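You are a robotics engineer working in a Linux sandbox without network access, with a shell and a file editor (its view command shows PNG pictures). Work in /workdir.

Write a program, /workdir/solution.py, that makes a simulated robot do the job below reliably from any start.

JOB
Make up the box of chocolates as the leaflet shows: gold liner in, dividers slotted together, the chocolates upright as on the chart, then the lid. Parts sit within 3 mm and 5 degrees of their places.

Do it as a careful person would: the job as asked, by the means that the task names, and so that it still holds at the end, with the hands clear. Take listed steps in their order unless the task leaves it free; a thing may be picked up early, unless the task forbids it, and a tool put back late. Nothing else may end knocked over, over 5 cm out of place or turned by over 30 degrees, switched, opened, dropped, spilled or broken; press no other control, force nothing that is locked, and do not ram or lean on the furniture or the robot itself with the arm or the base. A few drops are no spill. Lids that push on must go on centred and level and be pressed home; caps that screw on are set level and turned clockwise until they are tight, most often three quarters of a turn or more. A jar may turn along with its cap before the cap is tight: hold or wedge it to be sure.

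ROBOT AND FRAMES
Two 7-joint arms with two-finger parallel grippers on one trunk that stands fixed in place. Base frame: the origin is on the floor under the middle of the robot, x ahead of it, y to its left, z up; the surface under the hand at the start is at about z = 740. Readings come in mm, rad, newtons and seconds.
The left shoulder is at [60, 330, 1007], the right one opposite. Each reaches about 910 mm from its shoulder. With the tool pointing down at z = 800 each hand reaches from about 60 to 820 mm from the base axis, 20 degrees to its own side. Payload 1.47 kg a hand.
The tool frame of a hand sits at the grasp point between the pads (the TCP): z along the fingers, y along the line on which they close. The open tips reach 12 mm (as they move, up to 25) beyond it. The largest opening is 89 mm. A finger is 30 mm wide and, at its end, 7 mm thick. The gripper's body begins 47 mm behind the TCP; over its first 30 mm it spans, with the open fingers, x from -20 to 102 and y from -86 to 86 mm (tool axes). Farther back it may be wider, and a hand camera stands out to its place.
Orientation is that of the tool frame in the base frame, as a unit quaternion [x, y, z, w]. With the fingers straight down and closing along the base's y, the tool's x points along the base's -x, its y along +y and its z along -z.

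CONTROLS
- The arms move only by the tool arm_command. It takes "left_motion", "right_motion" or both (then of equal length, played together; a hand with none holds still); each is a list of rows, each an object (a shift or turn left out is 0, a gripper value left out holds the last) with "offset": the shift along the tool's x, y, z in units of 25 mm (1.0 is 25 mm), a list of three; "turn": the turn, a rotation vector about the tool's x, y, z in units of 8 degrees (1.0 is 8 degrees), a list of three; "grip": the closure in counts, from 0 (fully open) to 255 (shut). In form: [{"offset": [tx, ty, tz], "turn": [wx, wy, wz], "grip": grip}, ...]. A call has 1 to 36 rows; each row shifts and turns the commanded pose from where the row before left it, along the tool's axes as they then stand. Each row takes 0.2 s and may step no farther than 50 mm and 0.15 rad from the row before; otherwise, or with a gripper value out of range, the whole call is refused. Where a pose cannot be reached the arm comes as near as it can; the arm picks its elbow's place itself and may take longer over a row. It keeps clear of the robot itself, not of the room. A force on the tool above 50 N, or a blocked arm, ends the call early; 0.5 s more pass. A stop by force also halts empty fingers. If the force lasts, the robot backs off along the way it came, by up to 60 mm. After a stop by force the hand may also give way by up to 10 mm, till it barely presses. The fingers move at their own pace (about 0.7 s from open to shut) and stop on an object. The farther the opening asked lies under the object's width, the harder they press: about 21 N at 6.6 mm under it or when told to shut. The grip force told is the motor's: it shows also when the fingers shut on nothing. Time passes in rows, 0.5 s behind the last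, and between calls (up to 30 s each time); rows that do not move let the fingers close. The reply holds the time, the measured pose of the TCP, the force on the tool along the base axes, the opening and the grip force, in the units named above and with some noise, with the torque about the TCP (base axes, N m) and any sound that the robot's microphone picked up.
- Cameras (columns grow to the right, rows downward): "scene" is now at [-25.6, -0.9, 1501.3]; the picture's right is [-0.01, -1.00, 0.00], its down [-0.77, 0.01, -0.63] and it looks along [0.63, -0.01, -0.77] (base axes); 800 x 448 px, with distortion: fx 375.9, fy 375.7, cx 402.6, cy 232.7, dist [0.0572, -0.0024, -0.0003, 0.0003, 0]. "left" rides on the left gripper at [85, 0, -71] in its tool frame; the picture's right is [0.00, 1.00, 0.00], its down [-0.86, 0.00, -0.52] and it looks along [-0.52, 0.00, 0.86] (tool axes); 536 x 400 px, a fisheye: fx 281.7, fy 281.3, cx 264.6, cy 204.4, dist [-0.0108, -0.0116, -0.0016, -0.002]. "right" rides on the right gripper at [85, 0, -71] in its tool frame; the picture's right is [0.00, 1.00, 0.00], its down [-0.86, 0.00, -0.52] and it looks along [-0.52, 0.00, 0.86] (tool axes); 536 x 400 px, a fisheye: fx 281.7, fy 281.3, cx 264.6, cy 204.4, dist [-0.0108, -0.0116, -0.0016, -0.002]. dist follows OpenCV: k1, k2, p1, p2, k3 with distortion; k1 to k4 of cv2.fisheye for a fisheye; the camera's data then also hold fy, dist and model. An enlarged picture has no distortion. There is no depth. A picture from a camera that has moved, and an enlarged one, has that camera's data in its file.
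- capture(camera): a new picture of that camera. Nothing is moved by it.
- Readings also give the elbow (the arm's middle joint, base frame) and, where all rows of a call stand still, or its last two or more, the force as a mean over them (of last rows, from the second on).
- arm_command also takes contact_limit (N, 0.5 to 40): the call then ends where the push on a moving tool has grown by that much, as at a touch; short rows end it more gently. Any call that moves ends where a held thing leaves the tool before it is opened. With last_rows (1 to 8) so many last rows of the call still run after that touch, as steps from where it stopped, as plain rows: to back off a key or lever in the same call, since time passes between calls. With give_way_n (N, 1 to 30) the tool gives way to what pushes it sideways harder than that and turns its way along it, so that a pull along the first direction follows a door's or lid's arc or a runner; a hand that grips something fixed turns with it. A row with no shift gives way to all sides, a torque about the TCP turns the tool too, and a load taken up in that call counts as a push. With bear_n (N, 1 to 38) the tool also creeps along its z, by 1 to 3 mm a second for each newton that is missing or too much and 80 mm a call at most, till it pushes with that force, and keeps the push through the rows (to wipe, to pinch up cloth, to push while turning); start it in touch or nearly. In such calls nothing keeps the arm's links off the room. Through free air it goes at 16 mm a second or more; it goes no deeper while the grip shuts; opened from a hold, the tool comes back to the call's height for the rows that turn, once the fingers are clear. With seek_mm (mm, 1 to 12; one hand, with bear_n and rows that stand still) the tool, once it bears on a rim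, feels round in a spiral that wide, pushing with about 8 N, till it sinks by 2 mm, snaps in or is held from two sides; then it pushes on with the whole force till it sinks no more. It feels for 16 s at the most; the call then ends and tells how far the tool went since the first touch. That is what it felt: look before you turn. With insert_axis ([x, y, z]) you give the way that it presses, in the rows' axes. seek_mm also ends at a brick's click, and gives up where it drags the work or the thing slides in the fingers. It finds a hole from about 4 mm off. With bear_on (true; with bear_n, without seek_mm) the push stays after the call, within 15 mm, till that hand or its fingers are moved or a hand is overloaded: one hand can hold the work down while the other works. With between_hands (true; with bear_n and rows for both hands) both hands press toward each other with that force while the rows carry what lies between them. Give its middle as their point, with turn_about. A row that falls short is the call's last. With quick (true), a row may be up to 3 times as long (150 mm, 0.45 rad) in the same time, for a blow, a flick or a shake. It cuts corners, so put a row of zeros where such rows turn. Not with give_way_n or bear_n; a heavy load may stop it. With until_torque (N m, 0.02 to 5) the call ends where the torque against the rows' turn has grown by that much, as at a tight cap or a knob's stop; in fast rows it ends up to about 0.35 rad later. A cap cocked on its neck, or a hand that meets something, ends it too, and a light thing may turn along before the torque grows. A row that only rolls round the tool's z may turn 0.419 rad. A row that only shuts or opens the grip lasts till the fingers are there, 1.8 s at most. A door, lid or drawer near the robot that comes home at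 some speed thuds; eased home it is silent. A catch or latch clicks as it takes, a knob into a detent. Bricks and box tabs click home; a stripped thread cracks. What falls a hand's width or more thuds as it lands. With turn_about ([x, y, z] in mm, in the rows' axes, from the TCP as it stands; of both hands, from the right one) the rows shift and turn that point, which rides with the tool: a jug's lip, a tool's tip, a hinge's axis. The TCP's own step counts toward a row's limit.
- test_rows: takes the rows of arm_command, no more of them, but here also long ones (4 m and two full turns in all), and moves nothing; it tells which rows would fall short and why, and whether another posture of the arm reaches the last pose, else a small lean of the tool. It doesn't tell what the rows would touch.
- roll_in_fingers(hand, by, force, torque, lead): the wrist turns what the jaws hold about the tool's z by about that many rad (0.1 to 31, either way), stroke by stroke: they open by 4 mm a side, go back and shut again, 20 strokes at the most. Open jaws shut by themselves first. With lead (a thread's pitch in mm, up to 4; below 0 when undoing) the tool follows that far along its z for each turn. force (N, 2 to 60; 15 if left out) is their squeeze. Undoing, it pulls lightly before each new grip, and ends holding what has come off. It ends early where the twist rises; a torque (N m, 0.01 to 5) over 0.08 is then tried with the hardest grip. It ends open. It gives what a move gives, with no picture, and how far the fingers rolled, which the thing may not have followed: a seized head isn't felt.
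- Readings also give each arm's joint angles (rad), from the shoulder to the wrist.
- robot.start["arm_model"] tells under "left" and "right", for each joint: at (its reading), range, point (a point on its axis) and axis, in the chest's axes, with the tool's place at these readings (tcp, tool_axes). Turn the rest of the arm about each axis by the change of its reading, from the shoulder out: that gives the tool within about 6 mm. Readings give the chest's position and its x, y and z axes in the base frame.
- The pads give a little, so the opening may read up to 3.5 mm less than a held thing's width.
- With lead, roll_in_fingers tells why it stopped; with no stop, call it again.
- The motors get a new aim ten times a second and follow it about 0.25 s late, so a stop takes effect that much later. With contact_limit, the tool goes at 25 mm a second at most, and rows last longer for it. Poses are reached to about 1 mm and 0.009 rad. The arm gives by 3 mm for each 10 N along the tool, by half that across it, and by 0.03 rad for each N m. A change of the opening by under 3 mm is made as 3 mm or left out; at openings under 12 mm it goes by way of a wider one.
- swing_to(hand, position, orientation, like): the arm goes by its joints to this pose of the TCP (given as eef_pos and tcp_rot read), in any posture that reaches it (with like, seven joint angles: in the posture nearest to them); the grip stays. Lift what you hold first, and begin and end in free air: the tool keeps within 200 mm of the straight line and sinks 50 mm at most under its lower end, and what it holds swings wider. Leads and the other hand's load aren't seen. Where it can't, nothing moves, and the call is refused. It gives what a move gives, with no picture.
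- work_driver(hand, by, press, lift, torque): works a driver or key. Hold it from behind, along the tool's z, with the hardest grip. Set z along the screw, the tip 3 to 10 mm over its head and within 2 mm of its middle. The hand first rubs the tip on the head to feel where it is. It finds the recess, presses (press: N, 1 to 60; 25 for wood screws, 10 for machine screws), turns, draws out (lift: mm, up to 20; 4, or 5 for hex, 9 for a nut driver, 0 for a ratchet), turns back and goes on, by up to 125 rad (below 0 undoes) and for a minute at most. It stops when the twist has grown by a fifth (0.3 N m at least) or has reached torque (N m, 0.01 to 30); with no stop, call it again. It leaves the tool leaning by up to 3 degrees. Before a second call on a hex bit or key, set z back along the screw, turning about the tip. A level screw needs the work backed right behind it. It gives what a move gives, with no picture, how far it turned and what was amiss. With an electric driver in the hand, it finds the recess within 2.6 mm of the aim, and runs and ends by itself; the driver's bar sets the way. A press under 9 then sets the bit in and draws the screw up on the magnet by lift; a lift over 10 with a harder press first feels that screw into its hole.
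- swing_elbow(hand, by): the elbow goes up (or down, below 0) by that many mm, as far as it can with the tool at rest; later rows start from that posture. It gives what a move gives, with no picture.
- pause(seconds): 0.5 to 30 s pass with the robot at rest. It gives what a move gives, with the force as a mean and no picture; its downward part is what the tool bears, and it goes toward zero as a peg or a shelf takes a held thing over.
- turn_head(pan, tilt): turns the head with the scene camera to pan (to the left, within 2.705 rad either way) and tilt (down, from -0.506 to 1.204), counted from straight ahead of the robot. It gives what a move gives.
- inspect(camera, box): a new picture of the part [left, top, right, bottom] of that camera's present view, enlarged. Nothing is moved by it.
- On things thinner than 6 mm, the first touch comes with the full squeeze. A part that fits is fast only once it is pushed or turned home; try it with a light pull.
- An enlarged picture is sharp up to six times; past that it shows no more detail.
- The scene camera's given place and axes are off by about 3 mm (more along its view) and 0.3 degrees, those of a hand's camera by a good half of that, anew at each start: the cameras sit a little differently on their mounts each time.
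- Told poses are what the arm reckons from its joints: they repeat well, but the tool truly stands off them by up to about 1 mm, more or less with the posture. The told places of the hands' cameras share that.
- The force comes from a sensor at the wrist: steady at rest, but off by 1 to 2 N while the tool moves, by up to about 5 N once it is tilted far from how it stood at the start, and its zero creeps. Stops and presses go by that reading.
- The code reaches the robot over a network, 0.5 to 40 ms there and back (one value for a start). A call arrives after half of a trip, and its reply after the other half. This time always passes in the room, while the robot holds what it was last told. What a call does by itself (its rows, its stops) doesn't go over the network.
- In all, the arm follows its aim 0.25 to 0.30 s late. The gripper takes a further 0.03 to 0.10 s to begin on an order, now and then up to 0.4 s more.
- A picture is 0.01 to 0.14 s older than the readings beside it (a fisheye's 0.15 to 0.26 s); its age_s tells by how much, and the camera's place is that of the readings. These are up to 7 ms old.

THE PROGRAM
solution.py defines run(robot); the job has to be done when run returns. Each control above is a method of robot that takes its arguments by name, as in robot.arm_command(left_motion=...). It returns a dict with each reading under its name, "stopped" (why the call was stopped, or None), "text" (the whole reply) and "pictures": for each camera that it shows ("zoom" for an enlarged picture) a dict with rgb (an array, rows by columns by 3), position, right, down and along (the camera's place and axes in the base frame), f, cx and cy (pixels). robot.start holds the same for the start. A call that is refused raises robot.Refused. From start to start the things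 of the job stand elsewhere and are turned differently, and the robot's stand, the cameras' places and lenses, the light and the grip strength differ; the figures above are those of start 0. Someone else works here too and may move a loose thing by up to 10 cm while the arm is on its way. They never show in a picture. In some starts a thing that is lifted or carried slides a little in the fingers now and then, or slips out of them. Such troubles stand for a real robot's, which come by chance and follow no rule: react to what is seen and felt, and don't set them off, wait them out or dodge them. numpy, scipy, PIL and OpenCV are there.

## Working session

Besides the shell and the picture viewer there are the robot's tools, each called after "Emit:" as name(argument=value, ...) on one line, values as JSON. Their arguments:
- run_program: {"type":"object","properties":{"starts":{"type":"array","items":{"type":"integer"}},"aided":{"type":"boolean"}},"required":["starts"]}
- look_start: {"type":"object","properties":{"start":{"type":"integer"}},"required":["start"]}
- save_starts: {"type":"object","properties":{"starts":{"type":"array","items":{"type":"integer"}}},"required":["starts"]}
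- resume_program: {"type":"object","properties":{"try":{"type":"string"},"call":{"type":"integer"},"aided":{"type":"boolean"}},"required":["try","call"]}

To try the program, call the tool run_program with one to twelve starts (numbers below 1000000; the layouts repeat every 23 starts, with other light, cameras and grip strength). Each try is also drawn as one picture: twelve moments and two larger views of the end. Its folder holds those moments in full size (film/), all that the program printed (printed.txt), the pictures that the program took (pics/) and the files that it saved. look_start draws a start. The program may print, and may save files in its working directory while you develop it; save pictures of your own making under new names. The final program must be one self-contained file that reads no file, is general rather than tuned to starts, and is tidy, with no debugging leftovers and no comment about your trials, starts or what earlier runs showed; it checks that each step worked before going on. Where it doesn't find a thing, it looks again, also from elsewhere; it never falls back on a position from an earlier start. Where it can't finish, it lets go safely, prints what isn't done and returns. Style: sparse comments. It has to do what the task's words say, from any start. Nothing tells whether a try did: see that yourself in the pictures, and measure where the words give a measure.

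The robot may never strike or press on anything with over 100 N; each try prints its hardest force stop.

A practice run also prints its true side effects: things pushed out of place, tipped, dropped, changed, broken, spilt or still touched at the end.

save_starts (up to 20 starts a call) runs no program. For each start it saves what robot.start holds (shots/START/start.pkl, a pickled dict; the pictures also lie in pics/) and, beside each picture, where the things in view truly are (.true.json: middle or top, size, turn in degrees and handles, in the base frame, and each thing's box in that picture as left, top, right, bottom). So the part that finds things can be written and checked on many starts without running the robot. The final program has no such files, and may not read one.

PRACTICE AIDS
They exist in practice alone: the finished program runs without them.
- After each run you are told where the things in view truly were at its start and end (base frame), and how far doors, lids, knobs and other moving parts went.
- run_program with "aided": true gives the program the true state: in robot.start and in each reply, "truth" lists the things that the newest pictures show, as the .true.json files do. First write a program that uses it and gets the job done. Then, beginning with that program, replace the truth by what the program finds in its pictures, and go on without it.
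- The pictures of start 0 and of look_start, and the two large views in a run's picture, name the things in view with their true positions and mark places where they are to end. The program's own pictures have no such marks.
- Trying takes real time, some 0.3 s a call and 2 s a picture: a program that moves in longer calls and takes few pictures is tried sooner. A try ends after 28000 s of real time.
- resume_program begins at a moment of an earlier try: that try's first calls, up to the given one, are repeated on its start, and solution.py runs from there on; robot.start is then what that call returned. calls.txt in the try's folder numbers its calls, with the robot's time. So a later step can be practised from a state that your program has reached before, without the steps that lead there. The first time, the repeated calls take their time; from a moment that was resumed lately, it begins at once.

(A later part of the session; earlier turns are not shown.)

```bash
cd /workdir; wc -l src/*.py; ls runs | tail -12
```

```text
  173 src/a_geom.py
  193 src/b_fit.py
  111 src/b_parts.py
  168 src/b_sweet.py
  186 src/b_table.py
  165 src/c_arm.py
   96 src/d_grasp.py
  345 src/e_place.py
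  473 src/f_job.py
 1910 total
033_start114
034_start104
035_start104
035_start109
035_start113
035_start117
036_start109
036_start117
036_start118
036_start120
036_start121
036_start122
```

```bash
cd /workdir; cat src/f_job.py
```

```text
# ---------------------------------------------------------------- the job

CHART_ROWS = (('raspberry', 'white', 'green tea', 'dark'),
              ('gold foil', 'strawberry', 'strawberry', 'gold foil'),
              ('dark', 'green tea', 'white', 'raspberry'))
PITCH, BOX_FLOOR, LINER_FLOOR, OFF_CENTRE = 42.0, 3.6, 2.1, 2.6
CELLS = [(kind, np.array([(column - 1.5) * PITCH, (1 - line) * PITCH, LINER_FLOOR + HEIGHT / 2]))
         for line, kinds in enumerate(CHART_ROWS) for column, kind in enumerate(kinds)]
DIVIDER_SEATS = ([pose([0, y, LINER_FLOOR]) for y in (-PITCH / 2, PITCH / 2)]
                 + [pose([x, 0, LINER_FLOOR], np.pi / 2 * Z) for x in (0, -PITCH, PITCH)])


class Job(Workplace):
    stock_known = True

    def easier(self, arm, T):
        """Of a pose for the load and the same half turned, the one that suits the arm."""
        def effort(T):
            tool = T @ inv(arm.hold)
            return 100 * (not arm.reaches(tool)) + abs(arm.split(tool)[6]) + arm.stretch(tool) / 200
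        return min((T, T @ HALF_TURN), key=effort)

    def station_box(self):
        """Sets the box on even ground that both arms reach."""
        spots, far = self.free_spots((68 + 22, 89 + 22), self.box)
        if not len(spots):
            return
        spot = spots[np.argmin(far + 2 * np.maximum(450 - spots[:, 0], 0))]
        arm = self.pick(self.box).arm
        goal = self.easier(arm, pose(spot, np.pi / 2 * Z))
        arm.go(shifted(arm.tool, 15 * Z))
        self.see_load(arm, arm.look(self.box.outline(10)))
        self.travel(arm, shifted(goal, 12 * Z) @ inv(arm.hold), 20.0)
        arm.feel(-Z, 16)
        self.let_go(arm)
        self.box.pose = pose([*self.box.place[:2], spot[2]], yaw_of(self.box.pose) * Z)

    def look_along(self, arm, over):
        """A divider's end is hard to tell from what lies behind it, so it is pictured before three backgrounds."""
        views, points = [], apply(inv(arm.tool), arm.load.outline(14))
        points[:, 0] = np.maximum(points[:, 0], 0)
        for T in (over @ pose(45 * X), over @ pose(-25 * X), over):
            if arm.reaches(T):
                before = arm.tool
                self.travel(arm, T)
                for view in views:
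                    view.move(arm.tool @ inv(before))
                views += arm.look(apply(arm.tool, points))
        self.see_load(arm, views)
        self.see_base(arm.look(self.liner.outline(6)), 1.5)

    def look_past(self, arm, over):
        """Liner and lid hide the base: they are held aside, turned as they will go on, to see both."""
        views, across = [], unit(over[:3, 1] * [1, 1, 0])
        bulge = (apply(over @ arm.hold, [0, 0, 0]) - over[:3, 3]) @ across
        for side in (-1, 1):
            T = shifted(over, 95 * side * across - 35 * unit(over[:3, 0] * [1, 1, 0]))
            T = lifted(T, T[2, 3] + 6 - room(self.heights(6), apply(T, arm.bulk())))
            if side * bulge > -10 and arm.stretch(T) < 640:
                self.travel(arm, T, 5.0)
                self.see_load(arm, arm.look(arm.load.outline(8)))
                views += arm.look(self.box.outline(12))
        self.see_base(views, 2.5)

    def lower(self, arm, seat, hover, near, level):
        """Brings the load over its seat on the base and feels its way down; tries again where it stands on a rim."""
        thing = arm.load
        seat = inv(self.base.pose) @ self.easier(arm, self.base.pose @ seat)

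        def goal(rise, aside=(0, 0)):
            return self.base.pose @ pose([*aside, rise]) @ seat @ inv(arm.hold)

        for aside in 2 * max(near[:2]) * np.array([(0, 0), (0, 0), (1, 1), (-1, -1), (1, -1), (-1, 1)]):
            if thing in self.dividers:
                self.look_along(arm, goal(hover + 30))
                arm.go(goal(hover + 4), goal(hover))
                self.see_base(arm.look(self.liner.outline(6)), 0.3)
            else:
                self.look_past(arm, goal(hover + 6))
                self.travel(arm, goal(hover), 0.0)
                self.see_load(arm, arm.look(thing.outline(8)))
            arm.trim(goal(hover, aside), near, level, 25)
            arm.feel(-self.base.pose[:3, 2], hover + 6, 2.0, 1.2)
            self.note('lowered', (inv(self.base.pose @ seat) @ thing.pose))
            if apply(inv(self.base.pose @ seat), thing.place)[2] < 5:
                return self.base.pose @ seat
            arm.go(shifted(arm.tool, (goal(hover + 6) - arm.tool)[2, 3] * Z))
        raise Trouble(f"the {thing.name} doesn't go home")

    def confirm(self, arm, thing, seat):
        """Looks whether a part that has been let go sits in its place."""
        views = self.behold(arm, self.box.outline(12), 110, yaw_of(arm.tool), 30)
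        thing.pose, quality = sure_fit(views, thing.shape, seat, [1, 1, 1.5, 0.015, 0.015, 0.01], self.covers(thing))
        miss = (thing.outline() - apply(seat, thing.shape.corners)) @ self.base.pose[:3, :3]
        self.note('confirm', abs(miss).max(0), quality)
        if quality < 0.65 or abs(miss).max() > 3.5:
            raise Trouble(f"the {thing.name} doesn't sit right")
        self.packed.append(thing)

    def fit_liner(self):
        arm = self.pick(self.liner).arm
        seat = self.lower(arm, pose(BOX_FLOOR * Z), 14.0, [0.3, 0.3, 1.0], [0.007, 0.007, 0.003])
        self.let_go(arm)
        self.confirm(arm, self.liner, seat)
        self.liner.pose = pose([*self.liner.place[:2], seat[2, 3]], yaw_of(self.liner.pose) * Z) if self.is_level(self.box) else self.liner.pose

    def resting_line(self, point, yaw, half):
        """The line in space, borne by the things under it, that shows at this point and yaw of the map."""
        steps, heights = np.linspace(-1, 1, 41), self.heights(2)
        seen = line = point + np.outer(steps * half, heading(yaw))
        for _ in range(2):
            slope, level = optimize.linprog([0, 1], -np.vander(steps, 2), -heights[cells(line)], bounds=(None, None)).x
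            line = np.array([self.survey.seen_at(p, z + 5) - 5 * Z for p, z in zip(seen, level + slope * steps)])
        along = unit(line[-1] - line[0])
        return pose(line[20], np.arctan2(along[1], along[0]) * Z) @ pose(turn=-np.arcsin(along[2]) * Y)

    def seek(self, divider):
        """Finds a divider that has strayed, by what has changed on the table since it stood in the rack."""
        before, gone = self.before
        divider.pose, best, found = None, 0.0, None
        self.racked = [other for other in self.racked if other is not divider]
        self.fixed = self.survey.ground
        lines = [(score, self.resting_line(point, yaw, divider.shape.hi[0]))
                 for point, yaw, score in self.survey.changes(before, gone, (gone.place + self.box.place) / 2)]
        self.fixed = self.survey.clutter(self.things)
        taken = [other.pose for other in self.dividers if other is not divider]
        for score, line in sorted(lines + [(0.6, gone.pose)], key=lambda line: -line[0]):
            near = Thing(divider.shape, line)
            views = self.look_twice(near.outline(25), 110, yaw_of(line), 60)
            T, quality = fit_strip(views, divider.shape, line, self.covers(near), taken)
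            self.note('seek', line[:3, 3], np.degrees(yaw_of(line)), score, '->', apply(T, 9 * Z), np.degrees([yaw_of(T), angle(T[:3, 2], Z)]), quality)
            if quality > 0.7 and quality + score / 3 > best:
                found, best = (T, views), quality + score / 3
            if quality > 0.85:
                break
        if found is None:
            raise Trouble(f"the {divider.name} doesn't show")
        if self.lid.pose is not None:
            T, quality = fit(found[1], LID, self.lid.pose, [2, 2, 0.5, 0.003, 0.003, 0.015], self.covers(self.lid))
            self.lid.pose = T if quality > 0.75 else self.lid.pose
        divider.pose = found[0]
        self.fixed = self.survey.clutter(self.things)

    def drag(self, divider):
        """Where the fingers have no room beside a lying divider, they press on it and slide it; returns whether they did."""
        bare, tight, wide = (self.heights(margin, [divider]) for margin in (0, 2, 2 if self.mishaps < 4 else 6))
        along, middle = unit(divider.pose[:3, 0] * [1, 1, 0]), divider.middle
        body, spots = apply(divider.pose, skin(divider.shape.blocks, 4.0)), middle + np.outer([0, -25, 25, -50, 50], divider.pose[:3, 0])
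        shifts = [a * along + b * np.cross(Z, along) for a in (0, -30, 30, -60, 60) for b in (0, -8, 8, -16, 16, -30, 30)]
        arm, least = self.nearest(middle), min(room(bare, body), 0) - 1.5
        for shift in sorted(shifts, key=np.linalg.norm):
            hands = [apply(pinch(spot + shift, side * along, 0, 18, 0), hand_points(24)) for spot in spots for side in (-1, 1)]
            if max(room(wide, hand) for hand in hands) < -2.3 or min(room(bare, body + shift * share) for share in (0.5, 1)) < least:
                continue
            if not shift.any():
                return False
            for T in [pinch(spot + 2 * unit(shift), side * along, 0, 0, -1) for spot in spots for side in (-1, 1)]:
                if arm.reaches(T) and min(room(tight, apply(shifted(T, shift * share), hand_points(0))) for share in (0, 1)) > -1:
                    self.note('drag', shift)
                    arm.grip(0)
                    self.travel(arm, shifted(T, 14 * Z), 5.0)
                    arm.feel(-Z, 19)
                    arm.play([row()] * 3 + [row(shift @ arm.tool[:3, :3] / 16)] * 16 + [row()], bear_n=4)
                    arm.go(shifted(arm.tool, 30 * Z))
                    return True
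        return False

    def hand_over(self, giver):
        """The other hand takes a divider that is held by its long edges; the hands lean toward each other."""
        divider, taker = giver.load, next(arm for arm in self.arms if arm is not giver)
        self.see_load(giver, giver.look(divider.outline(8)))
        grasps = [g for g in face_grasps(np.eye(4)) if abs(g.tool[0, 3] - inv(giver.hold)[0, 3]) > 37 and g.tool[2, 2] < -0.999]
        spots, far = self.free_spots((20, 20), divider)
        heights, options = self.heights(12), []
        for spot in spots[np.argsort(far + 2 * np.maximum(450 - spots[:, 0], 0))[:600:100]]:
            for yaw in np.add.outer([0, np.pi], [-0.5, 0, 0.5]).ravel():
                T = pose(spot, yaw * Z) @ pose(turn=np.pi / 4 * giver.sign * np.sign(np.cos(yaw)) * X)
                for grasp in grasps:
                    tools = {giver: T @ inv(giver.hold), taker: T @ grasp.tool}
                    rise = 20 - min(room(heights, apply(tool, arm.bulk())) for arm, tool in tools.items())
                    tools = {arm: shifted(tool, rise * Z) for arm, tool in tools.items()}
                    if all(arm.reaches(tool) and arm.sign * tool[1, 2] < -0.3 for arm, tool in tools.items()):
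                        cost = grasp.cost + rise / 30 + sum(abs(arm.split(tool)[6]) for arm, tool in tools.items())
                        options.append((cost, len(options), tools[giver], grasp))
        if not options:
            raise Trouble('there is no room to pass the divider on')
        _, _, tool, grasp = min(options)
        self.travel(giver, tool)
        inside = grasp.tool
        taker.grip(20)
        taker.go(divider.pose @ inside @ pose(-150 * Z))
        views = []
        for step in ([-20, 0, -70], [0, 0, -45]):
            taker.go(divider.pose @ inside @ pose(step))
            views += taker.look(divider.outline(8))
        hand = [(gripper(giver.opening), giver.tool, 1.0)]
        T, quality = sure_fit(views, divider.shape, divider.pose, [1.5, 1, 1, 0.05, 0.01, 0.01], hand)
        self.note('hand over', inv(divider.pose) @ T, quality, giver.split(giver.tool)[3:], taker.split(taker.tool)[3:])
        divider.pose = T if quality > 0.7 else divider.pose
        grasp.tool, grasp.arm = divider.pose @ inside, taker
        taker.go(grasp.tool @ pose(-15 * Z))
        taker.trim(grasp.tool @ pose(-15 * Z), 0.5)
        taker.feel(taker.tool[:3, 2], 15, 3.0)
        self.close_on(taker, divider, grasp)
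        giver.load = None
        giver.grip(30)
        giver.go(giver.tool @ pose(-120 * Z))
        return taker

    def lay_down(self, arm):
        """Sets a divider that is held askew on even ground: on its edge if it is the right way up, else to fall flat."""
        divider = arm.load
        spots, far = self.free_spots((36, 96), divider)
        heights = self.heights(8)
        level = pose(turn=0.55 * (divider.tilt > 1.5) * X) @ pose(turn=np.arctan(arm.hold[2, 0] / arm.hold[0, 0]) * Y)
        for spot in spots[np.argsort(far + 2 * np.maximum(400 - spots[:, 0], 0))[::10]]:
            for yaw in (-np.pi / 2, np.pi / 2):
                T = tool_down([0, 0, 0], yaw) @ level
                T = shifted(T, spot - apply(T @ arm.hold, 9 * Z))
                rise = 12 - room(heights, apply(T, arm.bulk()))
                if rise < 34 and arm.reaches(shifted(T, rise * Z)):
                    self.travel(arm, shifted(T, rise * Z))
                    arm.feel(-Z, 22)
                    return self.let_go(arm, 30 if divider.tilt > 1.5 else 13)
        raise Trouble('there is no room to lay the divider down')

    def take_divider(self, divider):
        """Returns the arm that holds the divider upright by its top edge."""
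        if self.before is None:
            self.before = Survey(self.overview()), Thing(divider.shape, divider.pose)
        elif divider in self.racked and self.mishaps < 3:
            self.find_rack()
        elif not any(arm.load for arm in self.arms):
            self.seek(divider)
            if abs(divider.pose[2, 2]) < 0.4 and self.drag(divider):
                raise Trouble(f'there was no room to take the {divider.name}')
        grasp = self.pick(divider)
        if grasp.turn is None:
            return grasp.arm
        if grasp.arm.opening > 15.5:
            return self.hand_over(grasp.arm)
        self.lay_down(grasp.arm)
        raise Trouble(f'the {divider.name} was askew in the fingers')

    def fit_divider(self, divider, seat):
        arm = self.take_divider(divider)
        across = abs((self.base.pose @ seat)[:3, 1])
        near, level = (0.45 - 0.3 * across, 0.0015) if divider.shape is LONG else (0.3 + 0.2 * across, 0.005)
        seat = self.lower(arm, seat, 21.5, [*near[:2], 1.0], [0.007, 0.007, level])
        self.let_go(arm)
        self.confirm(arm, divider, seat)
        divider.pose, self.before = seat, None

    def cell(self, index):
        return apply(self.liner.pose, CELLS[index][1])

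    def free_cells(self, kind, arm):
        return [index for index, (wanted, _) in enumerate(CELLS)
                if wanted == kind and index not in self.filled and arm.stretch(tool_down(self.cell(index) + 45 * Z, 0)) < 632
                and all(self.holder(sweet) or np.linalg.norm((sweet.place - self.cell(index))[:2]) > 30 for sweet in self.sweets)]

    def pack_chocolate(self, sweet):
        grasp = self.pick(sweet)
        arm = grasp.arm
        free = self.free_cells(sweet.kind, arm)
        if grasp.turn is not None or not free:
            return self.set_aside(arm, grasp.turn or 0.0)
        index = min(free, key=lambda i: np.linalg.norm(self.cell(i) - sweet.place))
        yaw = arm.outward(self.cell(index)) + np.clip(arm.split(arm.tool)[6], -1.6, 1.6)

        def goal(rise):
            T = tool_down([0, 0, 0], yaw)
            T[:2, 3] = (self.cell(index) - apply(T @ arm.hold, [0, 0, 0]))[:2]
            T[2, 3] = apply(self.liner.pose, CELLS[index][1] * [1, 1, 0] + LINER.hi[2] * Z)[2] + tip_reach(arm.opening) + rise
            return T

        self.travel(arm, goal(24))
        self.see_base(arm.look(self.liner.outline(6)), 1.0)
        self.see_load(arm, arm.look(sweet.outline(14)))
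        arm.go(goal(14))
        arm.trim(goal(14), [0.4, 0.4, 1.0], 0.009)
        if arm.feel(-Z, arm.tool[2, 3] - goal(1.2)[2, 3], 2.5) and arm.tool[2, 3] > goal(3.5)[2, 3]:
            raise Trouble('the chocolate met something in the box')
        self.note('release', inv(self.liner.pose @ pose(CELLS[index][1])) @ sweet.pose)
        self.let_go(arm)
        self.sweets.remove(sweet)
        sweet.pose = pose(self.cell(index))
        found = fit_chocolate(arm.look(sweet.outline(16)), sweet.place, [2.5, 2.5, 0.05], Z, 0.01)
        self.note('landed', inv(sweet.pose) @ found.pose, found.kind, found.quality)
        if found.quality < 2.2 or np.linalg.norm(found.place - sweet.place) > OFF_CENTRE:
            raise Trouble("a chocolate doesn't sit right in its cell")
        self.filled[index] = sweet

    def lift_out(self, sweet, index):
        """Takes a chocolate out of a cell, which leaves the fingers barely room; a try that fails centres it."""
        arm = self.nearest(sweet.place)
        square = round((arm.outward(sweet.place) - yaw_of(self.liner.pose)) / (np.pi / 2))

        def goal(rise, turn):
            return tool_down(self.cell(index) + (tip_reach(26) + rise) * Z, yaw_of(self.liner.pose) + turn * np.pi / 2)

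        for turn in square + np.array([0, 1, 0, -1]):
            arm.grip(24)
            self.travel(arm, goal(40, turn), 5.0)
            self.see_base(arm.look(self.liner.outline(6)), 1.5)
            arm.go(goal(16, turn))
            arm.trim(goal(16, turn), [0.3, 0.3, 1.0])
            for _ in range(3):
                arm.feel(-Z, arm.tool[2, 3] - goal(1, turn)[2, 3], 4.0, 1.0)
            if arm.tool[2, 3] < goal(5, turn)[2, 3]:
                arm.grip(27.5)
                arm.feel(-Z, arm.tool[2, 3] - goal(-2, turn)[2, 3], 10.0, 1.0)
            arm.grip(17.5)
            hold = inv(arm.tool) @ sweet.pose
            arm.play([row(-3 * Z)] * 9 + [row()])
            self.note('lift out', hold[:3, 3], arm.opening, arm.squeeze)
            if arm.opening > 19.5:
                hold[1, 3] = 0
                arm.load, arm.hold, arm.width = sweet, hold, arm.opening
                arm.grasp = Grasp(arm.tool, 24, arm.opening, 17.5, 0, turn=0.0)
                arm.grasp.arm = arm
                return
        raise Trouble("a chocolate doesn't come out of its cell")

    def cell_of(self, sweet, within):
        return next((i for i in range(len(CELLS)) if (abs(sweet.place - self.cell(i)) < [within, within, 6]).all()), None)

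    def take_stock(self):
        """Looks into every cell and, if a chocolate is missing, on and round the box. What lies wrong counts as loose."""
        yaw = yaw_of(self.box.pose) % np.pi - np.pi / 2
        views = self.look_twice(self.box.outline(12), 150, yaw, 40)
        self.see_base(views, 2.5)
        eye, reach, fits = np.mean([view.place for view in views], 0), np.ptp(self.box.outline(), axis=0)[:2] / 2, []
        for index in range(len(CELLS)):
            fits += [fit_chocolate(views, self.cell(index), [3, 3, 0.05], Z, 0.01), fit_chocolate(views, self.cell(index), [3, 3, 1.5])]
            fits[-2].quality += 0.5
        found = distinct(fits, 2.0, eye)
        self.sweets = [sweet for sweet in self.sweets if self.holder(sweet) or not self.over_box(sweet)]
        if len(found) + len(self.sweets) < len(CELLS) or self.mishaps > 2:
            views = self.look_twice(self.box.outline(50), 190, yaw, 50)
            found = distinct(found + self.scan(views, self.box.middle, reach + 35), 2.0, eye)
        self.filled, self.stock_known = {}, True
        for sweet in found:
            index = self.cell_of(sweet, OFF_CENTRE + 1)
            self.note('stock', index, sweet.kind, sweet.place if index is None else sweet.place - self.cell(index), np.degrees(sweet.tilt), sweet.quality)
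            if (index is not None and sweet.kind == CELLS[index][0] and sweet.tilt < 0.1
                    and np.linalg.norm(sweet.place - self.cell(index)) < OFF_CENTRE):
                self.filled[index] = sweet
            else:
                self.add(sweet)

    def add(self, sweet):
        self.sweets = [other for other in self.sweets if np.linalg.norm(other.place - sweet.place) > 19] + [sweet]

    def search(self):
        """Goes over the table with the hands' cameras, from where a thing was last lost, till a chocolate shows."""
        places = [np.array([x, y, TABLE + 10]) for x in (370, 550, 730, 880) for y in (-500, -250, 0, 250, 500)]
        reach = np.array([90, 125, 0])
        for place in [self.lost_at * [1, 1, 0] + TABLE * Z] + sorted(places, key=lambda p: np.linalg.norm(p - self.lost_at)):
            with contextlib.suppress(Trouble):
                views = self.look_twice(corners(place - 1.2 * reach, place + 1.2 * reach), 190, 0.0, 40)
                self.sweets = [sweet for sweet in self.scan(views, place, reach) if not self.over_box(sweet)]
            if self.sweets:
                return
        raise Trouble("the next chocolate doesn't show")

    def over_box(self, sweet):
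        return (abs(apply(inv(self.box.pose), sweet.place)) < BOX.hi)[:2].all()

    def set_aside(self, arm, turn):
        """Puts a chocolate down on even ground that both arms reach, turned by so much about the fingers' axis."""
        sweet = arm.load
        spots, far = self.free_spots((34, 34), sweet)
        cost = np.linalg.norm(spots - sweet.place, axis=1) + 20 * np.maximum(far - 660, 0)
        pitch = np.arctan2(arm.tool[2, 0], -arm.tool[2, 2]) + turn
        heights, wide = self.heights(2), self.heights(10)
        for spot in spots[np.argsort(cost)[:2000:8]]:
            for twist in (0, 0.8, -0.8, 1.6, -1.6):
                T = tool_down(spot, arm.outward(spot) + twist) @ pose(turn=pitch * Y)
                T = shifted(T, (spot - apply(T @ arm.hold, [0, 0, 0])) * [1, 1, 0])
                T = shifted(T, (1.5 - room(heights, apply(T, arm.bulk()))) * Z)
                low = apply(T @ arm.hold, [0, 0, 0])[2] - spot[2] < 21
                if low and arm.reaches(T) and room(wide, apply(T, arm.bulk())) > 0.5:
                    self.travel(arm, shifted(T, 14 * Z))
                    arm.feel(-Z, 14)
                    self.let_go(arm)
                    axis = sweet.pose[:3, 2] if sweet.tilt > 0.8 else Z
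                    sweet.pose = Chocolate([*sweet.place[:2], spot[2] + HEIGHT / 2], axis).pose
                    return
        raise Trouble('there is no room to set a chocolate down')

    def fit_lid(self):
        arm = self.pick(self.lid).arm
        seat = self.lower(arm, pose((13 - BOX_FLOOR) * Z), 17.0, [0.3, 0.3, 1.0], [0.007, 0.007, 0.003])
        for force in (4, 8):
            arm.feel(-Z, 5, force, 1.0)
            self.note('pressed', inv(seat) @ self.lid.pose, arm.force)
        self.let_go(arm)
        self.confirm(arm, self.lid, seat)

    def note(self, *a):
        pass

    def next_chocolate(self):
        if self.mishaps or not self.stock_known:
            self.take_stock()
        if len(self.filled) == len(CELLS):
            return
        if not self.sweets:
            self.search()
        sweet = min(self.sweets, key=lambda sweet: -np.inf if self.holder(sweet) else
                    np.linalg.norm(sweet.place - self.box.place) + 100 * max(self.mishaps - 1, 0) * RANDOM.random())
        if self.over_box(sweet) and not self.holder(sweet):
            self.stock_known = False
            if self.cell_of(sweet, 14) is not None:
                self.lift_out(sweet, self.cell_of(sweet, 14))
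        self.pack_chocolate(sweet)

    def pack_chocolates(self):
        for _ in range(60):
            self.attempt(self.next_chocolate)
            if len(self.filled) == len(CELLS):
                self.attempt(self.take_stock)
                if len(self.filled) == len(CELLS):
                    return
        raise Trouble("the chocolates don't come right")

    def attempt(self, step, *arguments):
        """Runs a step; after a mishap it looks at the table again and starts the step anew."""
        for count in range(10):
            self.mishaps = count
            try:
                if count:
                    self.recover()
                return step(*arguments)
            except (Trouble, self.robot.Refused) as trouble:
                self.note('TROUBLE', trouble)
                reason = str(trouble)
        raise Trouble(reason)

    def put_down(self, arm):
        """Sets down whatever the hand still holds, and takes the hand clear."""
        if arm.holds():
            spots, far = self.free_spots((arm.load.shape.hi[0] + 15,) * 2, arm.load)
            if len(spots):
                T = tool_down(spots[far.argmin()] + 90 * Z, arm.outward(spots[far.argmin()]))
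                self.travel(arm, T)
            arm.feel(-Z, arm.tool[2, 3] - TABLE)
            self.let_go(arm)
        arm.load = None
        self.park(arm)

    def work(self):
        steps = [('finding the parts', self.attempt, self.begin), ('setting the box ready', self.attempt, self.station_box),
                 ('the liner', self.attempt, self.fit_liner),
                 *[('a ' + divider.name, self.attempt, self.fit_divider, divider, seat) for divider, seat in zip(self.dividers, DIVIDER_SEATS)],
                 ('the chocolates', self.pack_chocolates), ('the lid', self.attempt, self.fit_lid)]
        try:
            while steps:
                steps[0][1](*steps[0][2:])
                steps.pop(0)
            print('The box is made up.')
        except Trouble as trouble:
            print(f'Not done, as {trouble}:', ', '.join(step[0] for step in steps))
        for arm in sorted(self.arms, key=lambda arm: arm.load is None):
            with contextlib.suppress(Trouble, self.robot.Refused):
                self.put_down(arm)


def run(robot):
    Job(robot).work()
```

```bash
cd /workdir; cat src/c_arm.py src/d_grasp.py
```

```text
# ---------------------------------------------------------------- arms

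def tool_down(p, yaw):
    """Fingers straight down, with the tool's x (the camera's side) along that heading."""
    return pose(p, (yaw + np.pi) * Z) @ DOWN


def row(shift=(0, 0, 0), turn=(0, 0, 0)):
    return {'offset': (np.asarray(shift) / 25).tolist(), 'turn': (np.degrees(turn) / 8).tolist()}


class Arm:
    def __init__(self, robot, side):
        start = robot.start
        self.robot, self.side, self.sign = robot, side, 1 if side == 'left' else -1
        self.shoulder = (np.array(start['chest position'])
                         + np.array(start['arm_model'][side]['point'][0]) @ np.array(start['chest axes']))
        self.camera = start['pictures'][side]
        self.read(start)
        self.mount = inv(self.tool) @ camera_pose(self.camera)
        self.home = self.join(np.array([300, 520 * self.sign, 1000, 0, 0, 0, 0]))
        self.load, self.grasp, self.hold, self.width = None, None, np.eye(4), 0.0

    def read(self, reply):
        self.tool = pose(reply[self.side + '_eef_pos'], Rotation.from_quat(reply[self.side + '_tcp_rot']).as_matrix())
        self.opening = reply[self.side + '_gripper_width']
        self.squeeze = reply[self.side + '_finger_force']
        self.force = np.array(reply[self.side + '_contact_force'])
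        self.wrist = self.sign * reply[self.side + '_joint angles'][6]
        self.elbow = np.array(reply[self.side + '_elbow'])

    def bulk(self):
        """Points all over the hand and its load, in the tool's frame."""
        load = [apply(self.hold, skin(self.load.shape.blocks, 7.0))] if self.load else []
        return np.vstack([hand_points(round(self.opening))] + load)

    def outward(self, p):
        return np.arctan2(p[1] - self.shoulder[1], p[0] - self.shoulder[0])

    def stretch(self, T):
        """Distance from shoulder to wrist that a tool pose needs; the arm is straight at 649 mm."""
        d = T[:3, 3] - 247 * T[:3, 2] - self.shoulder
        along = d @ T[:3, 2]
        return np.hypot(along, np.linalg.norm(d - along * T[:3, 2]) - 76)

    def split(self, T):
        """Place, lean and twist of a tool pose. The twist is 0 with the camera outward and can't pass +-pi."""
        lean = unit(np.cross(-Z, T[:3, 2])) * angle(-Z, T[:3, 2])
        twist = yaw_of(pose(turn=-lean) @ T) - self.outward(T[:3, 3])
        return np.concatenate([T[:3, 3], lean, [(twist + np.pi) % (2 * np.pi) - np.pi]])

    def join(self, v):
        return turned(tool_down(v[:3], self.outward(v) + v[6]), v[3:6], v[:3])

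    def reaches(self, T):
        return 170 < self.stretch(T) < 636 and abs(self.split(T)[6]) < 2.8

    def path(self, start, goal, twist, step):
        """Poses from start to goal, a row apart, that keep the wrist within its range."""
        a, b = self.split(start), self.split(goal)
        a[6] += 2 * np.pi * round((twist - a[6]) / (2 * np.pi))
        distance, turn = gap(start, goal)
        spin = rotvec(inv(start) @ goal)

        def at(share):
            T = self.join(a + (b - a) * share)
            return pose(T[:3, 3], (start @ pose(turn=spin * share))[:3, :3]) if turn < 0.5 and distance < 150 else T

        shares = np.linspace(0, 1, 21)
        poses = [at(share) for share in shares]
        rows = np.cumsum([0] + [max(np.divide(gap(A, B), (step, 0.125))) + 1e-6 for A, B in zip(poses, poses[1:])])
        return [at(share) for share in np.interp(np.linspace(0, rows[-1], int(rows[-1]) + 2)[1:], rows, shares)]

    def rows(self, goals, step):
        poses, twist = [self.tool], self.wrist
        for goal in goals:
            if max(np.divide(gap(poses[-1], goal), (0.1, 0.001))) > 1:
                poses += self.path(poses[-1], goal, twist, step) + [goal]
                twist = self.split(goal)[6]
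        changes = [inv(A) @ B for A, B in zip(poses, poses[1:])]
        return [row(change[:3, 3], rotvec(change)) for change in changes]

    def holds(self):
        return self.load is not None and abs(self.opening - self.width) < min(2.0, 0.6 * self.width)

    def play(self, rows, watch=True, **limits):
        """Runs the rows; returns why they were stopped, if they were."""
        for i in range(0, len(rows), 36):
            reply = self.robot.arm_command(**{self.side + '_motion': rows[i:i + 36]}, **limits)
            self.read(reply)
            if self.load:
                self.load.pose = self.tool @ self.hold
                if watch and not self.holds():
                    raise Trouble(f'the {self.load.name} slipped in the fingers')
            if reply['stopped']:
                return reply['stopped']
        return None

    def go(self, *goals, **limits):
        stopped = self.play(self.rows(goals, 30.0 if self.load else 42.0) + [row()], **limits)
        if stopped:
            raise Trouble(f'the {self.side} arm was stopped: {stopped}')
        if max(np.divide(gap(self.tool, goals[-1]), (6, 0.06))) > 1:
            raise Trouble(f'the {self.side} arm fell short')

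    def raise_elbow(self, sway):
        """Move by move the elbow sags to one side, which brings the shoulder to the end of its range."""
        if abs((self.elbow - self.shoulder) @ heading(self.outward(self.tool[:3, 3]) + np.pi / 2)) > sway:
            self.read(self.robot.swing_elbow(hand=self.side, by=300))

    def trim(self, goal, near=0.6, level=0.007, tries=12):
        """Makes up a small error. A move ends up to half a step (1 mm, half a degree) off along each
        axis, by chance; so the axes that are still off are moved aside and back till they come right."""
        limits = np.broadcast_to(near, 3).tolist() + np.broadcast_to(level, 3).tolist()
        for count in range(tries):
            miss = np.concatenate([goal[:3, 3] - self.tool[:3, 3], rotvec(goal @ inv(self.tool))])
            off = abs(miss) > limits
            if not off.any():
                return True
            aside = off * np.array([1.7, 1.7, 1.7, 0.014, 0.014, 0.014]) * (abs(miss) < 2 * np.array([1, 1, 1, 0.009, 0.009, 0.009]))
            steps = np.array([aside, off * miss * (0.5 if count else 1) - aside]).reshape(2, 2, 3) @ self.tool[:3, :3]
            if self.play([row(*steps[0]), row(), row(*steps[1]), row()]):
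                break
        return False

    def feel(self, way, far, force=2.5, step=2.0):
        """Moves along way till it touches; returns whether it did."""
        count = max(1, int(np.ceil(far / step)))
        return self.play([row(way @ self.tool[:3, :3] * far / count)] * count, contact_limit=force) is not None

    def grip(self, opening):
        self.play([{'grip': int(np.clip(round((89.3 - opening) / 0.352), 0, 255))}, row()])

    def calibrate(self):
        """Finds how the camera really sits, from the outline of the finger tips."""
        shifts = []
        for opening in (89, 30):
            self.grip(opening)
            shape = finger_tips(self.opening)
            views = self.look(apply(self.tool, corners(shape.lo + [-4, -4, 18], shape.hi + 4)))
            for view in views:
                view.screens = []
            seen, quality = fit(views, shape, self.tool, [1.8, 1.8, 1.8, 3e-4, 3e-4, 3e-4])
            if quality > 0.7:
                shifts.append((self.tool[:3, 3] - seen[:3, 3]) @ self.tool[:3, :3])
        if shifts:
            self.mount = shifted(self.mount, np.mean(shifts, 0))

    def look(self, points):
        """Enlarged pictures of these points from where the hand is."""
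        uv = lens(self.camera, apply(inv(self.tool @ self.mount), points))
        centre = np.array([self.camera['cx'], self.camera['cy']])
        first, last = np.maximum(centre - [235, 190], 0), np.minimum(centre + [235, 175], self.camera['rgb'].shape[1::-1])
        lo = np.clip(uv.min(0), first, last - 20)
        hi = np.clip(uv.max(0), lo + 20, last)
        us, vs = [np.linspace(a, b, int((b - a) / 300) + 2).astype(int).tolist() for a, b in zip(lo, hi)]
        views, screens = [], [(gripper(self.opening), self.tool)]
        load = [(self.load.shape, self.load.pose)] if self.load else []
        for left, right in zip(us, us[1:]):
            for top, bottom in zip(vs, vs[1:]):
                picture = self.robot.inspect(camera=self.side, box=[left, top, right, bottom])['pictures']['zoom']
                views.append(View(picture, self.tool @ self.mount, screens + load))
        return views


# ---------------------------------------------------------------- ways to take hold

class Grasp:
    """A tool pose, how wide to open for it, the width to be felt there and the opening to ask for.
    With sink, the finger tips are meant to end on the ground, within so many mm of the pose."""

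    def __init__(self, tool, opening, width, asked, cost, sink=0.0, turn=None):
        self.tool, self.opening, self.width, self.asked, self.cost = tool, opening, width, asked, cost
        self.sink, self.turn, self.arm = sink, turn, None


def pinch(point, along, pitch, width, low, aside=None):
    """The tool pose that grips at point with its pads along a level direction, its fingers pitched toward that
    direction and the lowest corner of their tips `low` mm under the point."""
    aside = np.clip(20 * pitch, -8, 8) if aside is None else aside
    depth = (low - 15 * abs(np.sin(pitch)) + aside * np.sin(pitch)) / np.cos(pitch)
    upright = pose(point, np.stack([along, np.cross(along, Z), -Z], 1))
    return upright @ pose(turn=pitch * Y) @ pose([aside, 0, depth - tip_reach(width)])


def wall_grasps(tray):
    width = 2.8 if tray.shape is BOX else 1.8
    a, b, top = tray.shape.hi - [width / 2, width / 2, 0]
    spots = [((x, s * b, top), X) for s in (-1, 1) for x in (0, -30, 30, -60, 60)]
    spots += [((s * a, y, top), Y) for s in (-1, 1) for y in (0, -43, 43)]
    for point, along in spots:
        lever = 0.03 * abs(point @ along) + 0.02 * abs(point @ (X + Y - along))
        for pitch in (0, 0.15, 0.3, 0.45, 0.6):
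            for side in (-1, 1):
                tool = tray.pose @ pinch(point, side * along, pitch, width, 7.5 + 2 * pitch)
                yield Grasp(tool, 14, width, 0, lever + 3 * pitch)


def face_grasps(T):
    """By its faces at the top edge of a divider, where the fingers will find room in the box."""
    for x in (0, -42, 42):
        for side in (-1, 1):
            for pitch in (0, 0.15, 0.3):
                yield Grasp(T @ pinch(np.array([x, 0, 18]), side * X, pitch, 2, 9.0), 13, 2.0, 0, 10 * pitch + abs(x) / 20)


def strip_grasps(divider):
    """A divider that doesn't stand the right way up is taken from above, across whatever width it offers."""
    T = divider.pose
    if T[2, 2] > 0.9:
        yield from face_grasps(T)
    across = unit(np.cross(Z, T[:3, 0]))
    frame = pose(divider.middle, np.stack([T[:3, 0], across, np.cross(T[:3, 0], across)], 1))
    width, height = abs(frame[:3, 1:3].T @ T[:3, 1:3]) @ [2, 18]
    low, sink = (0.0, 0.0) if width < 10 else (height / 2, 2.8)
    for x in np.linspace(-1, 1, 11) * (divider.shape.hi[0] + 2):
        for side in (-1, 1):
            for pitch in (0, 0.15, 0.3):
                for spare in (12, 5):
                    cost = 6 + 10 * pitch + abs(abs(x) - 45) / 20 + (spare < 10) + 2 * (abs(x) > divider.shape.hi[0])
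                    yield Grasp(frame @ pinch(x * X, side * X, pitch, width, low), max(width + spare, 13), width, 0, cost, sink, 0.0)


def bow_grasps(lid):
    for along, opening, width, asked, cost in ((X, 34, 17.7, 10, 0.0), (Y, 80, 57.0, 53, 1.0)):
        for pitch in (0, 0.1, 0.2, 0.3, 0.4, 0.5, 0.6):
            for side in (-1, 1):
                tool = lid.pose @ pinch(31 * Z, side * along, pitch, width, 7.5, 12 * pitch)
                yield Grasp(tool, opening, width, asked, cost + 3 * pitch)


def sweet_grasps(sweet, level):
    """Straight down and high on the cup, for the box; else any way that brings it nearer and more upright."""
    axis = sweet.pose[:3, 2]
    rim = sweet.place + 1.3 * axis
    low = rim[2] - sweet.place[2] + 8.0
    if sweet.tilt < 0.8:
        for yaw in np.arange(24) * np.pi / 12:
            crooked = 3 * abs(np.cross(heading(yaw), Z) @ axis)
            if level:
                yield Grasp(pinch(rim, heading(yaw), 0, 26, 3.5), 40, 26.5, 23.5, -10)
            for aside, opening in ((-9, 40), (9, 40), (0, 31), (-9, 31), (9, 31)):
                yield Grasp(pinch(rim, heading(yaw), 0, 26, 4.5, aside), opening, 26.5, 23, crooked + 8 - opening / 10, turn=0.0)
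            for pitch in np.arange(0, 1.15, 0.14):
                yield Grasp(pinch(rim, heading(yaw), pitch, 26, low), 42, 26.5, 23, crooked + 2 * pitch, turn=0.0)
        return
    for yaw in np.arange(24) * np.pi / 12:
        width = 26.5 - 5 * (np.cross(heading(yaw), Z) @ axis) ** 2
        for aside in (0, -9, 9):
            yield Grasp(pinch(sweet.place, heading(yaw), 0, 26, 3.5, aside), 36, width, 18, 30 + abs(aside) / 9, turn=0.0)
    pitches = np.arange(-0.5, 1.15, 0.2)
    for yaw in np.arange(0, 2 * np.pi, np.pi / (12 if sweet.tilt > 2.8 else 1)) + np.arctan2(axis[1], axis[0]):
        lean = np.arctan2(axis @ heading(yaw), axis[2])
        for first in pitches:
            for last in pitches:
                left = abs((lean - last + first + np.pi) % (2 * np.pi) - np.pi)
                aside = np.clip(10 * first, -4, 7)
                cost = 4 * max(left, 0.15) + 0.5 * (abs(first) + abs(last))
                yield Grasp(pinch(rim, heading(yaw), first, 26, low, aside), 42, 26.5, 22, cost, turn=last - first)
```

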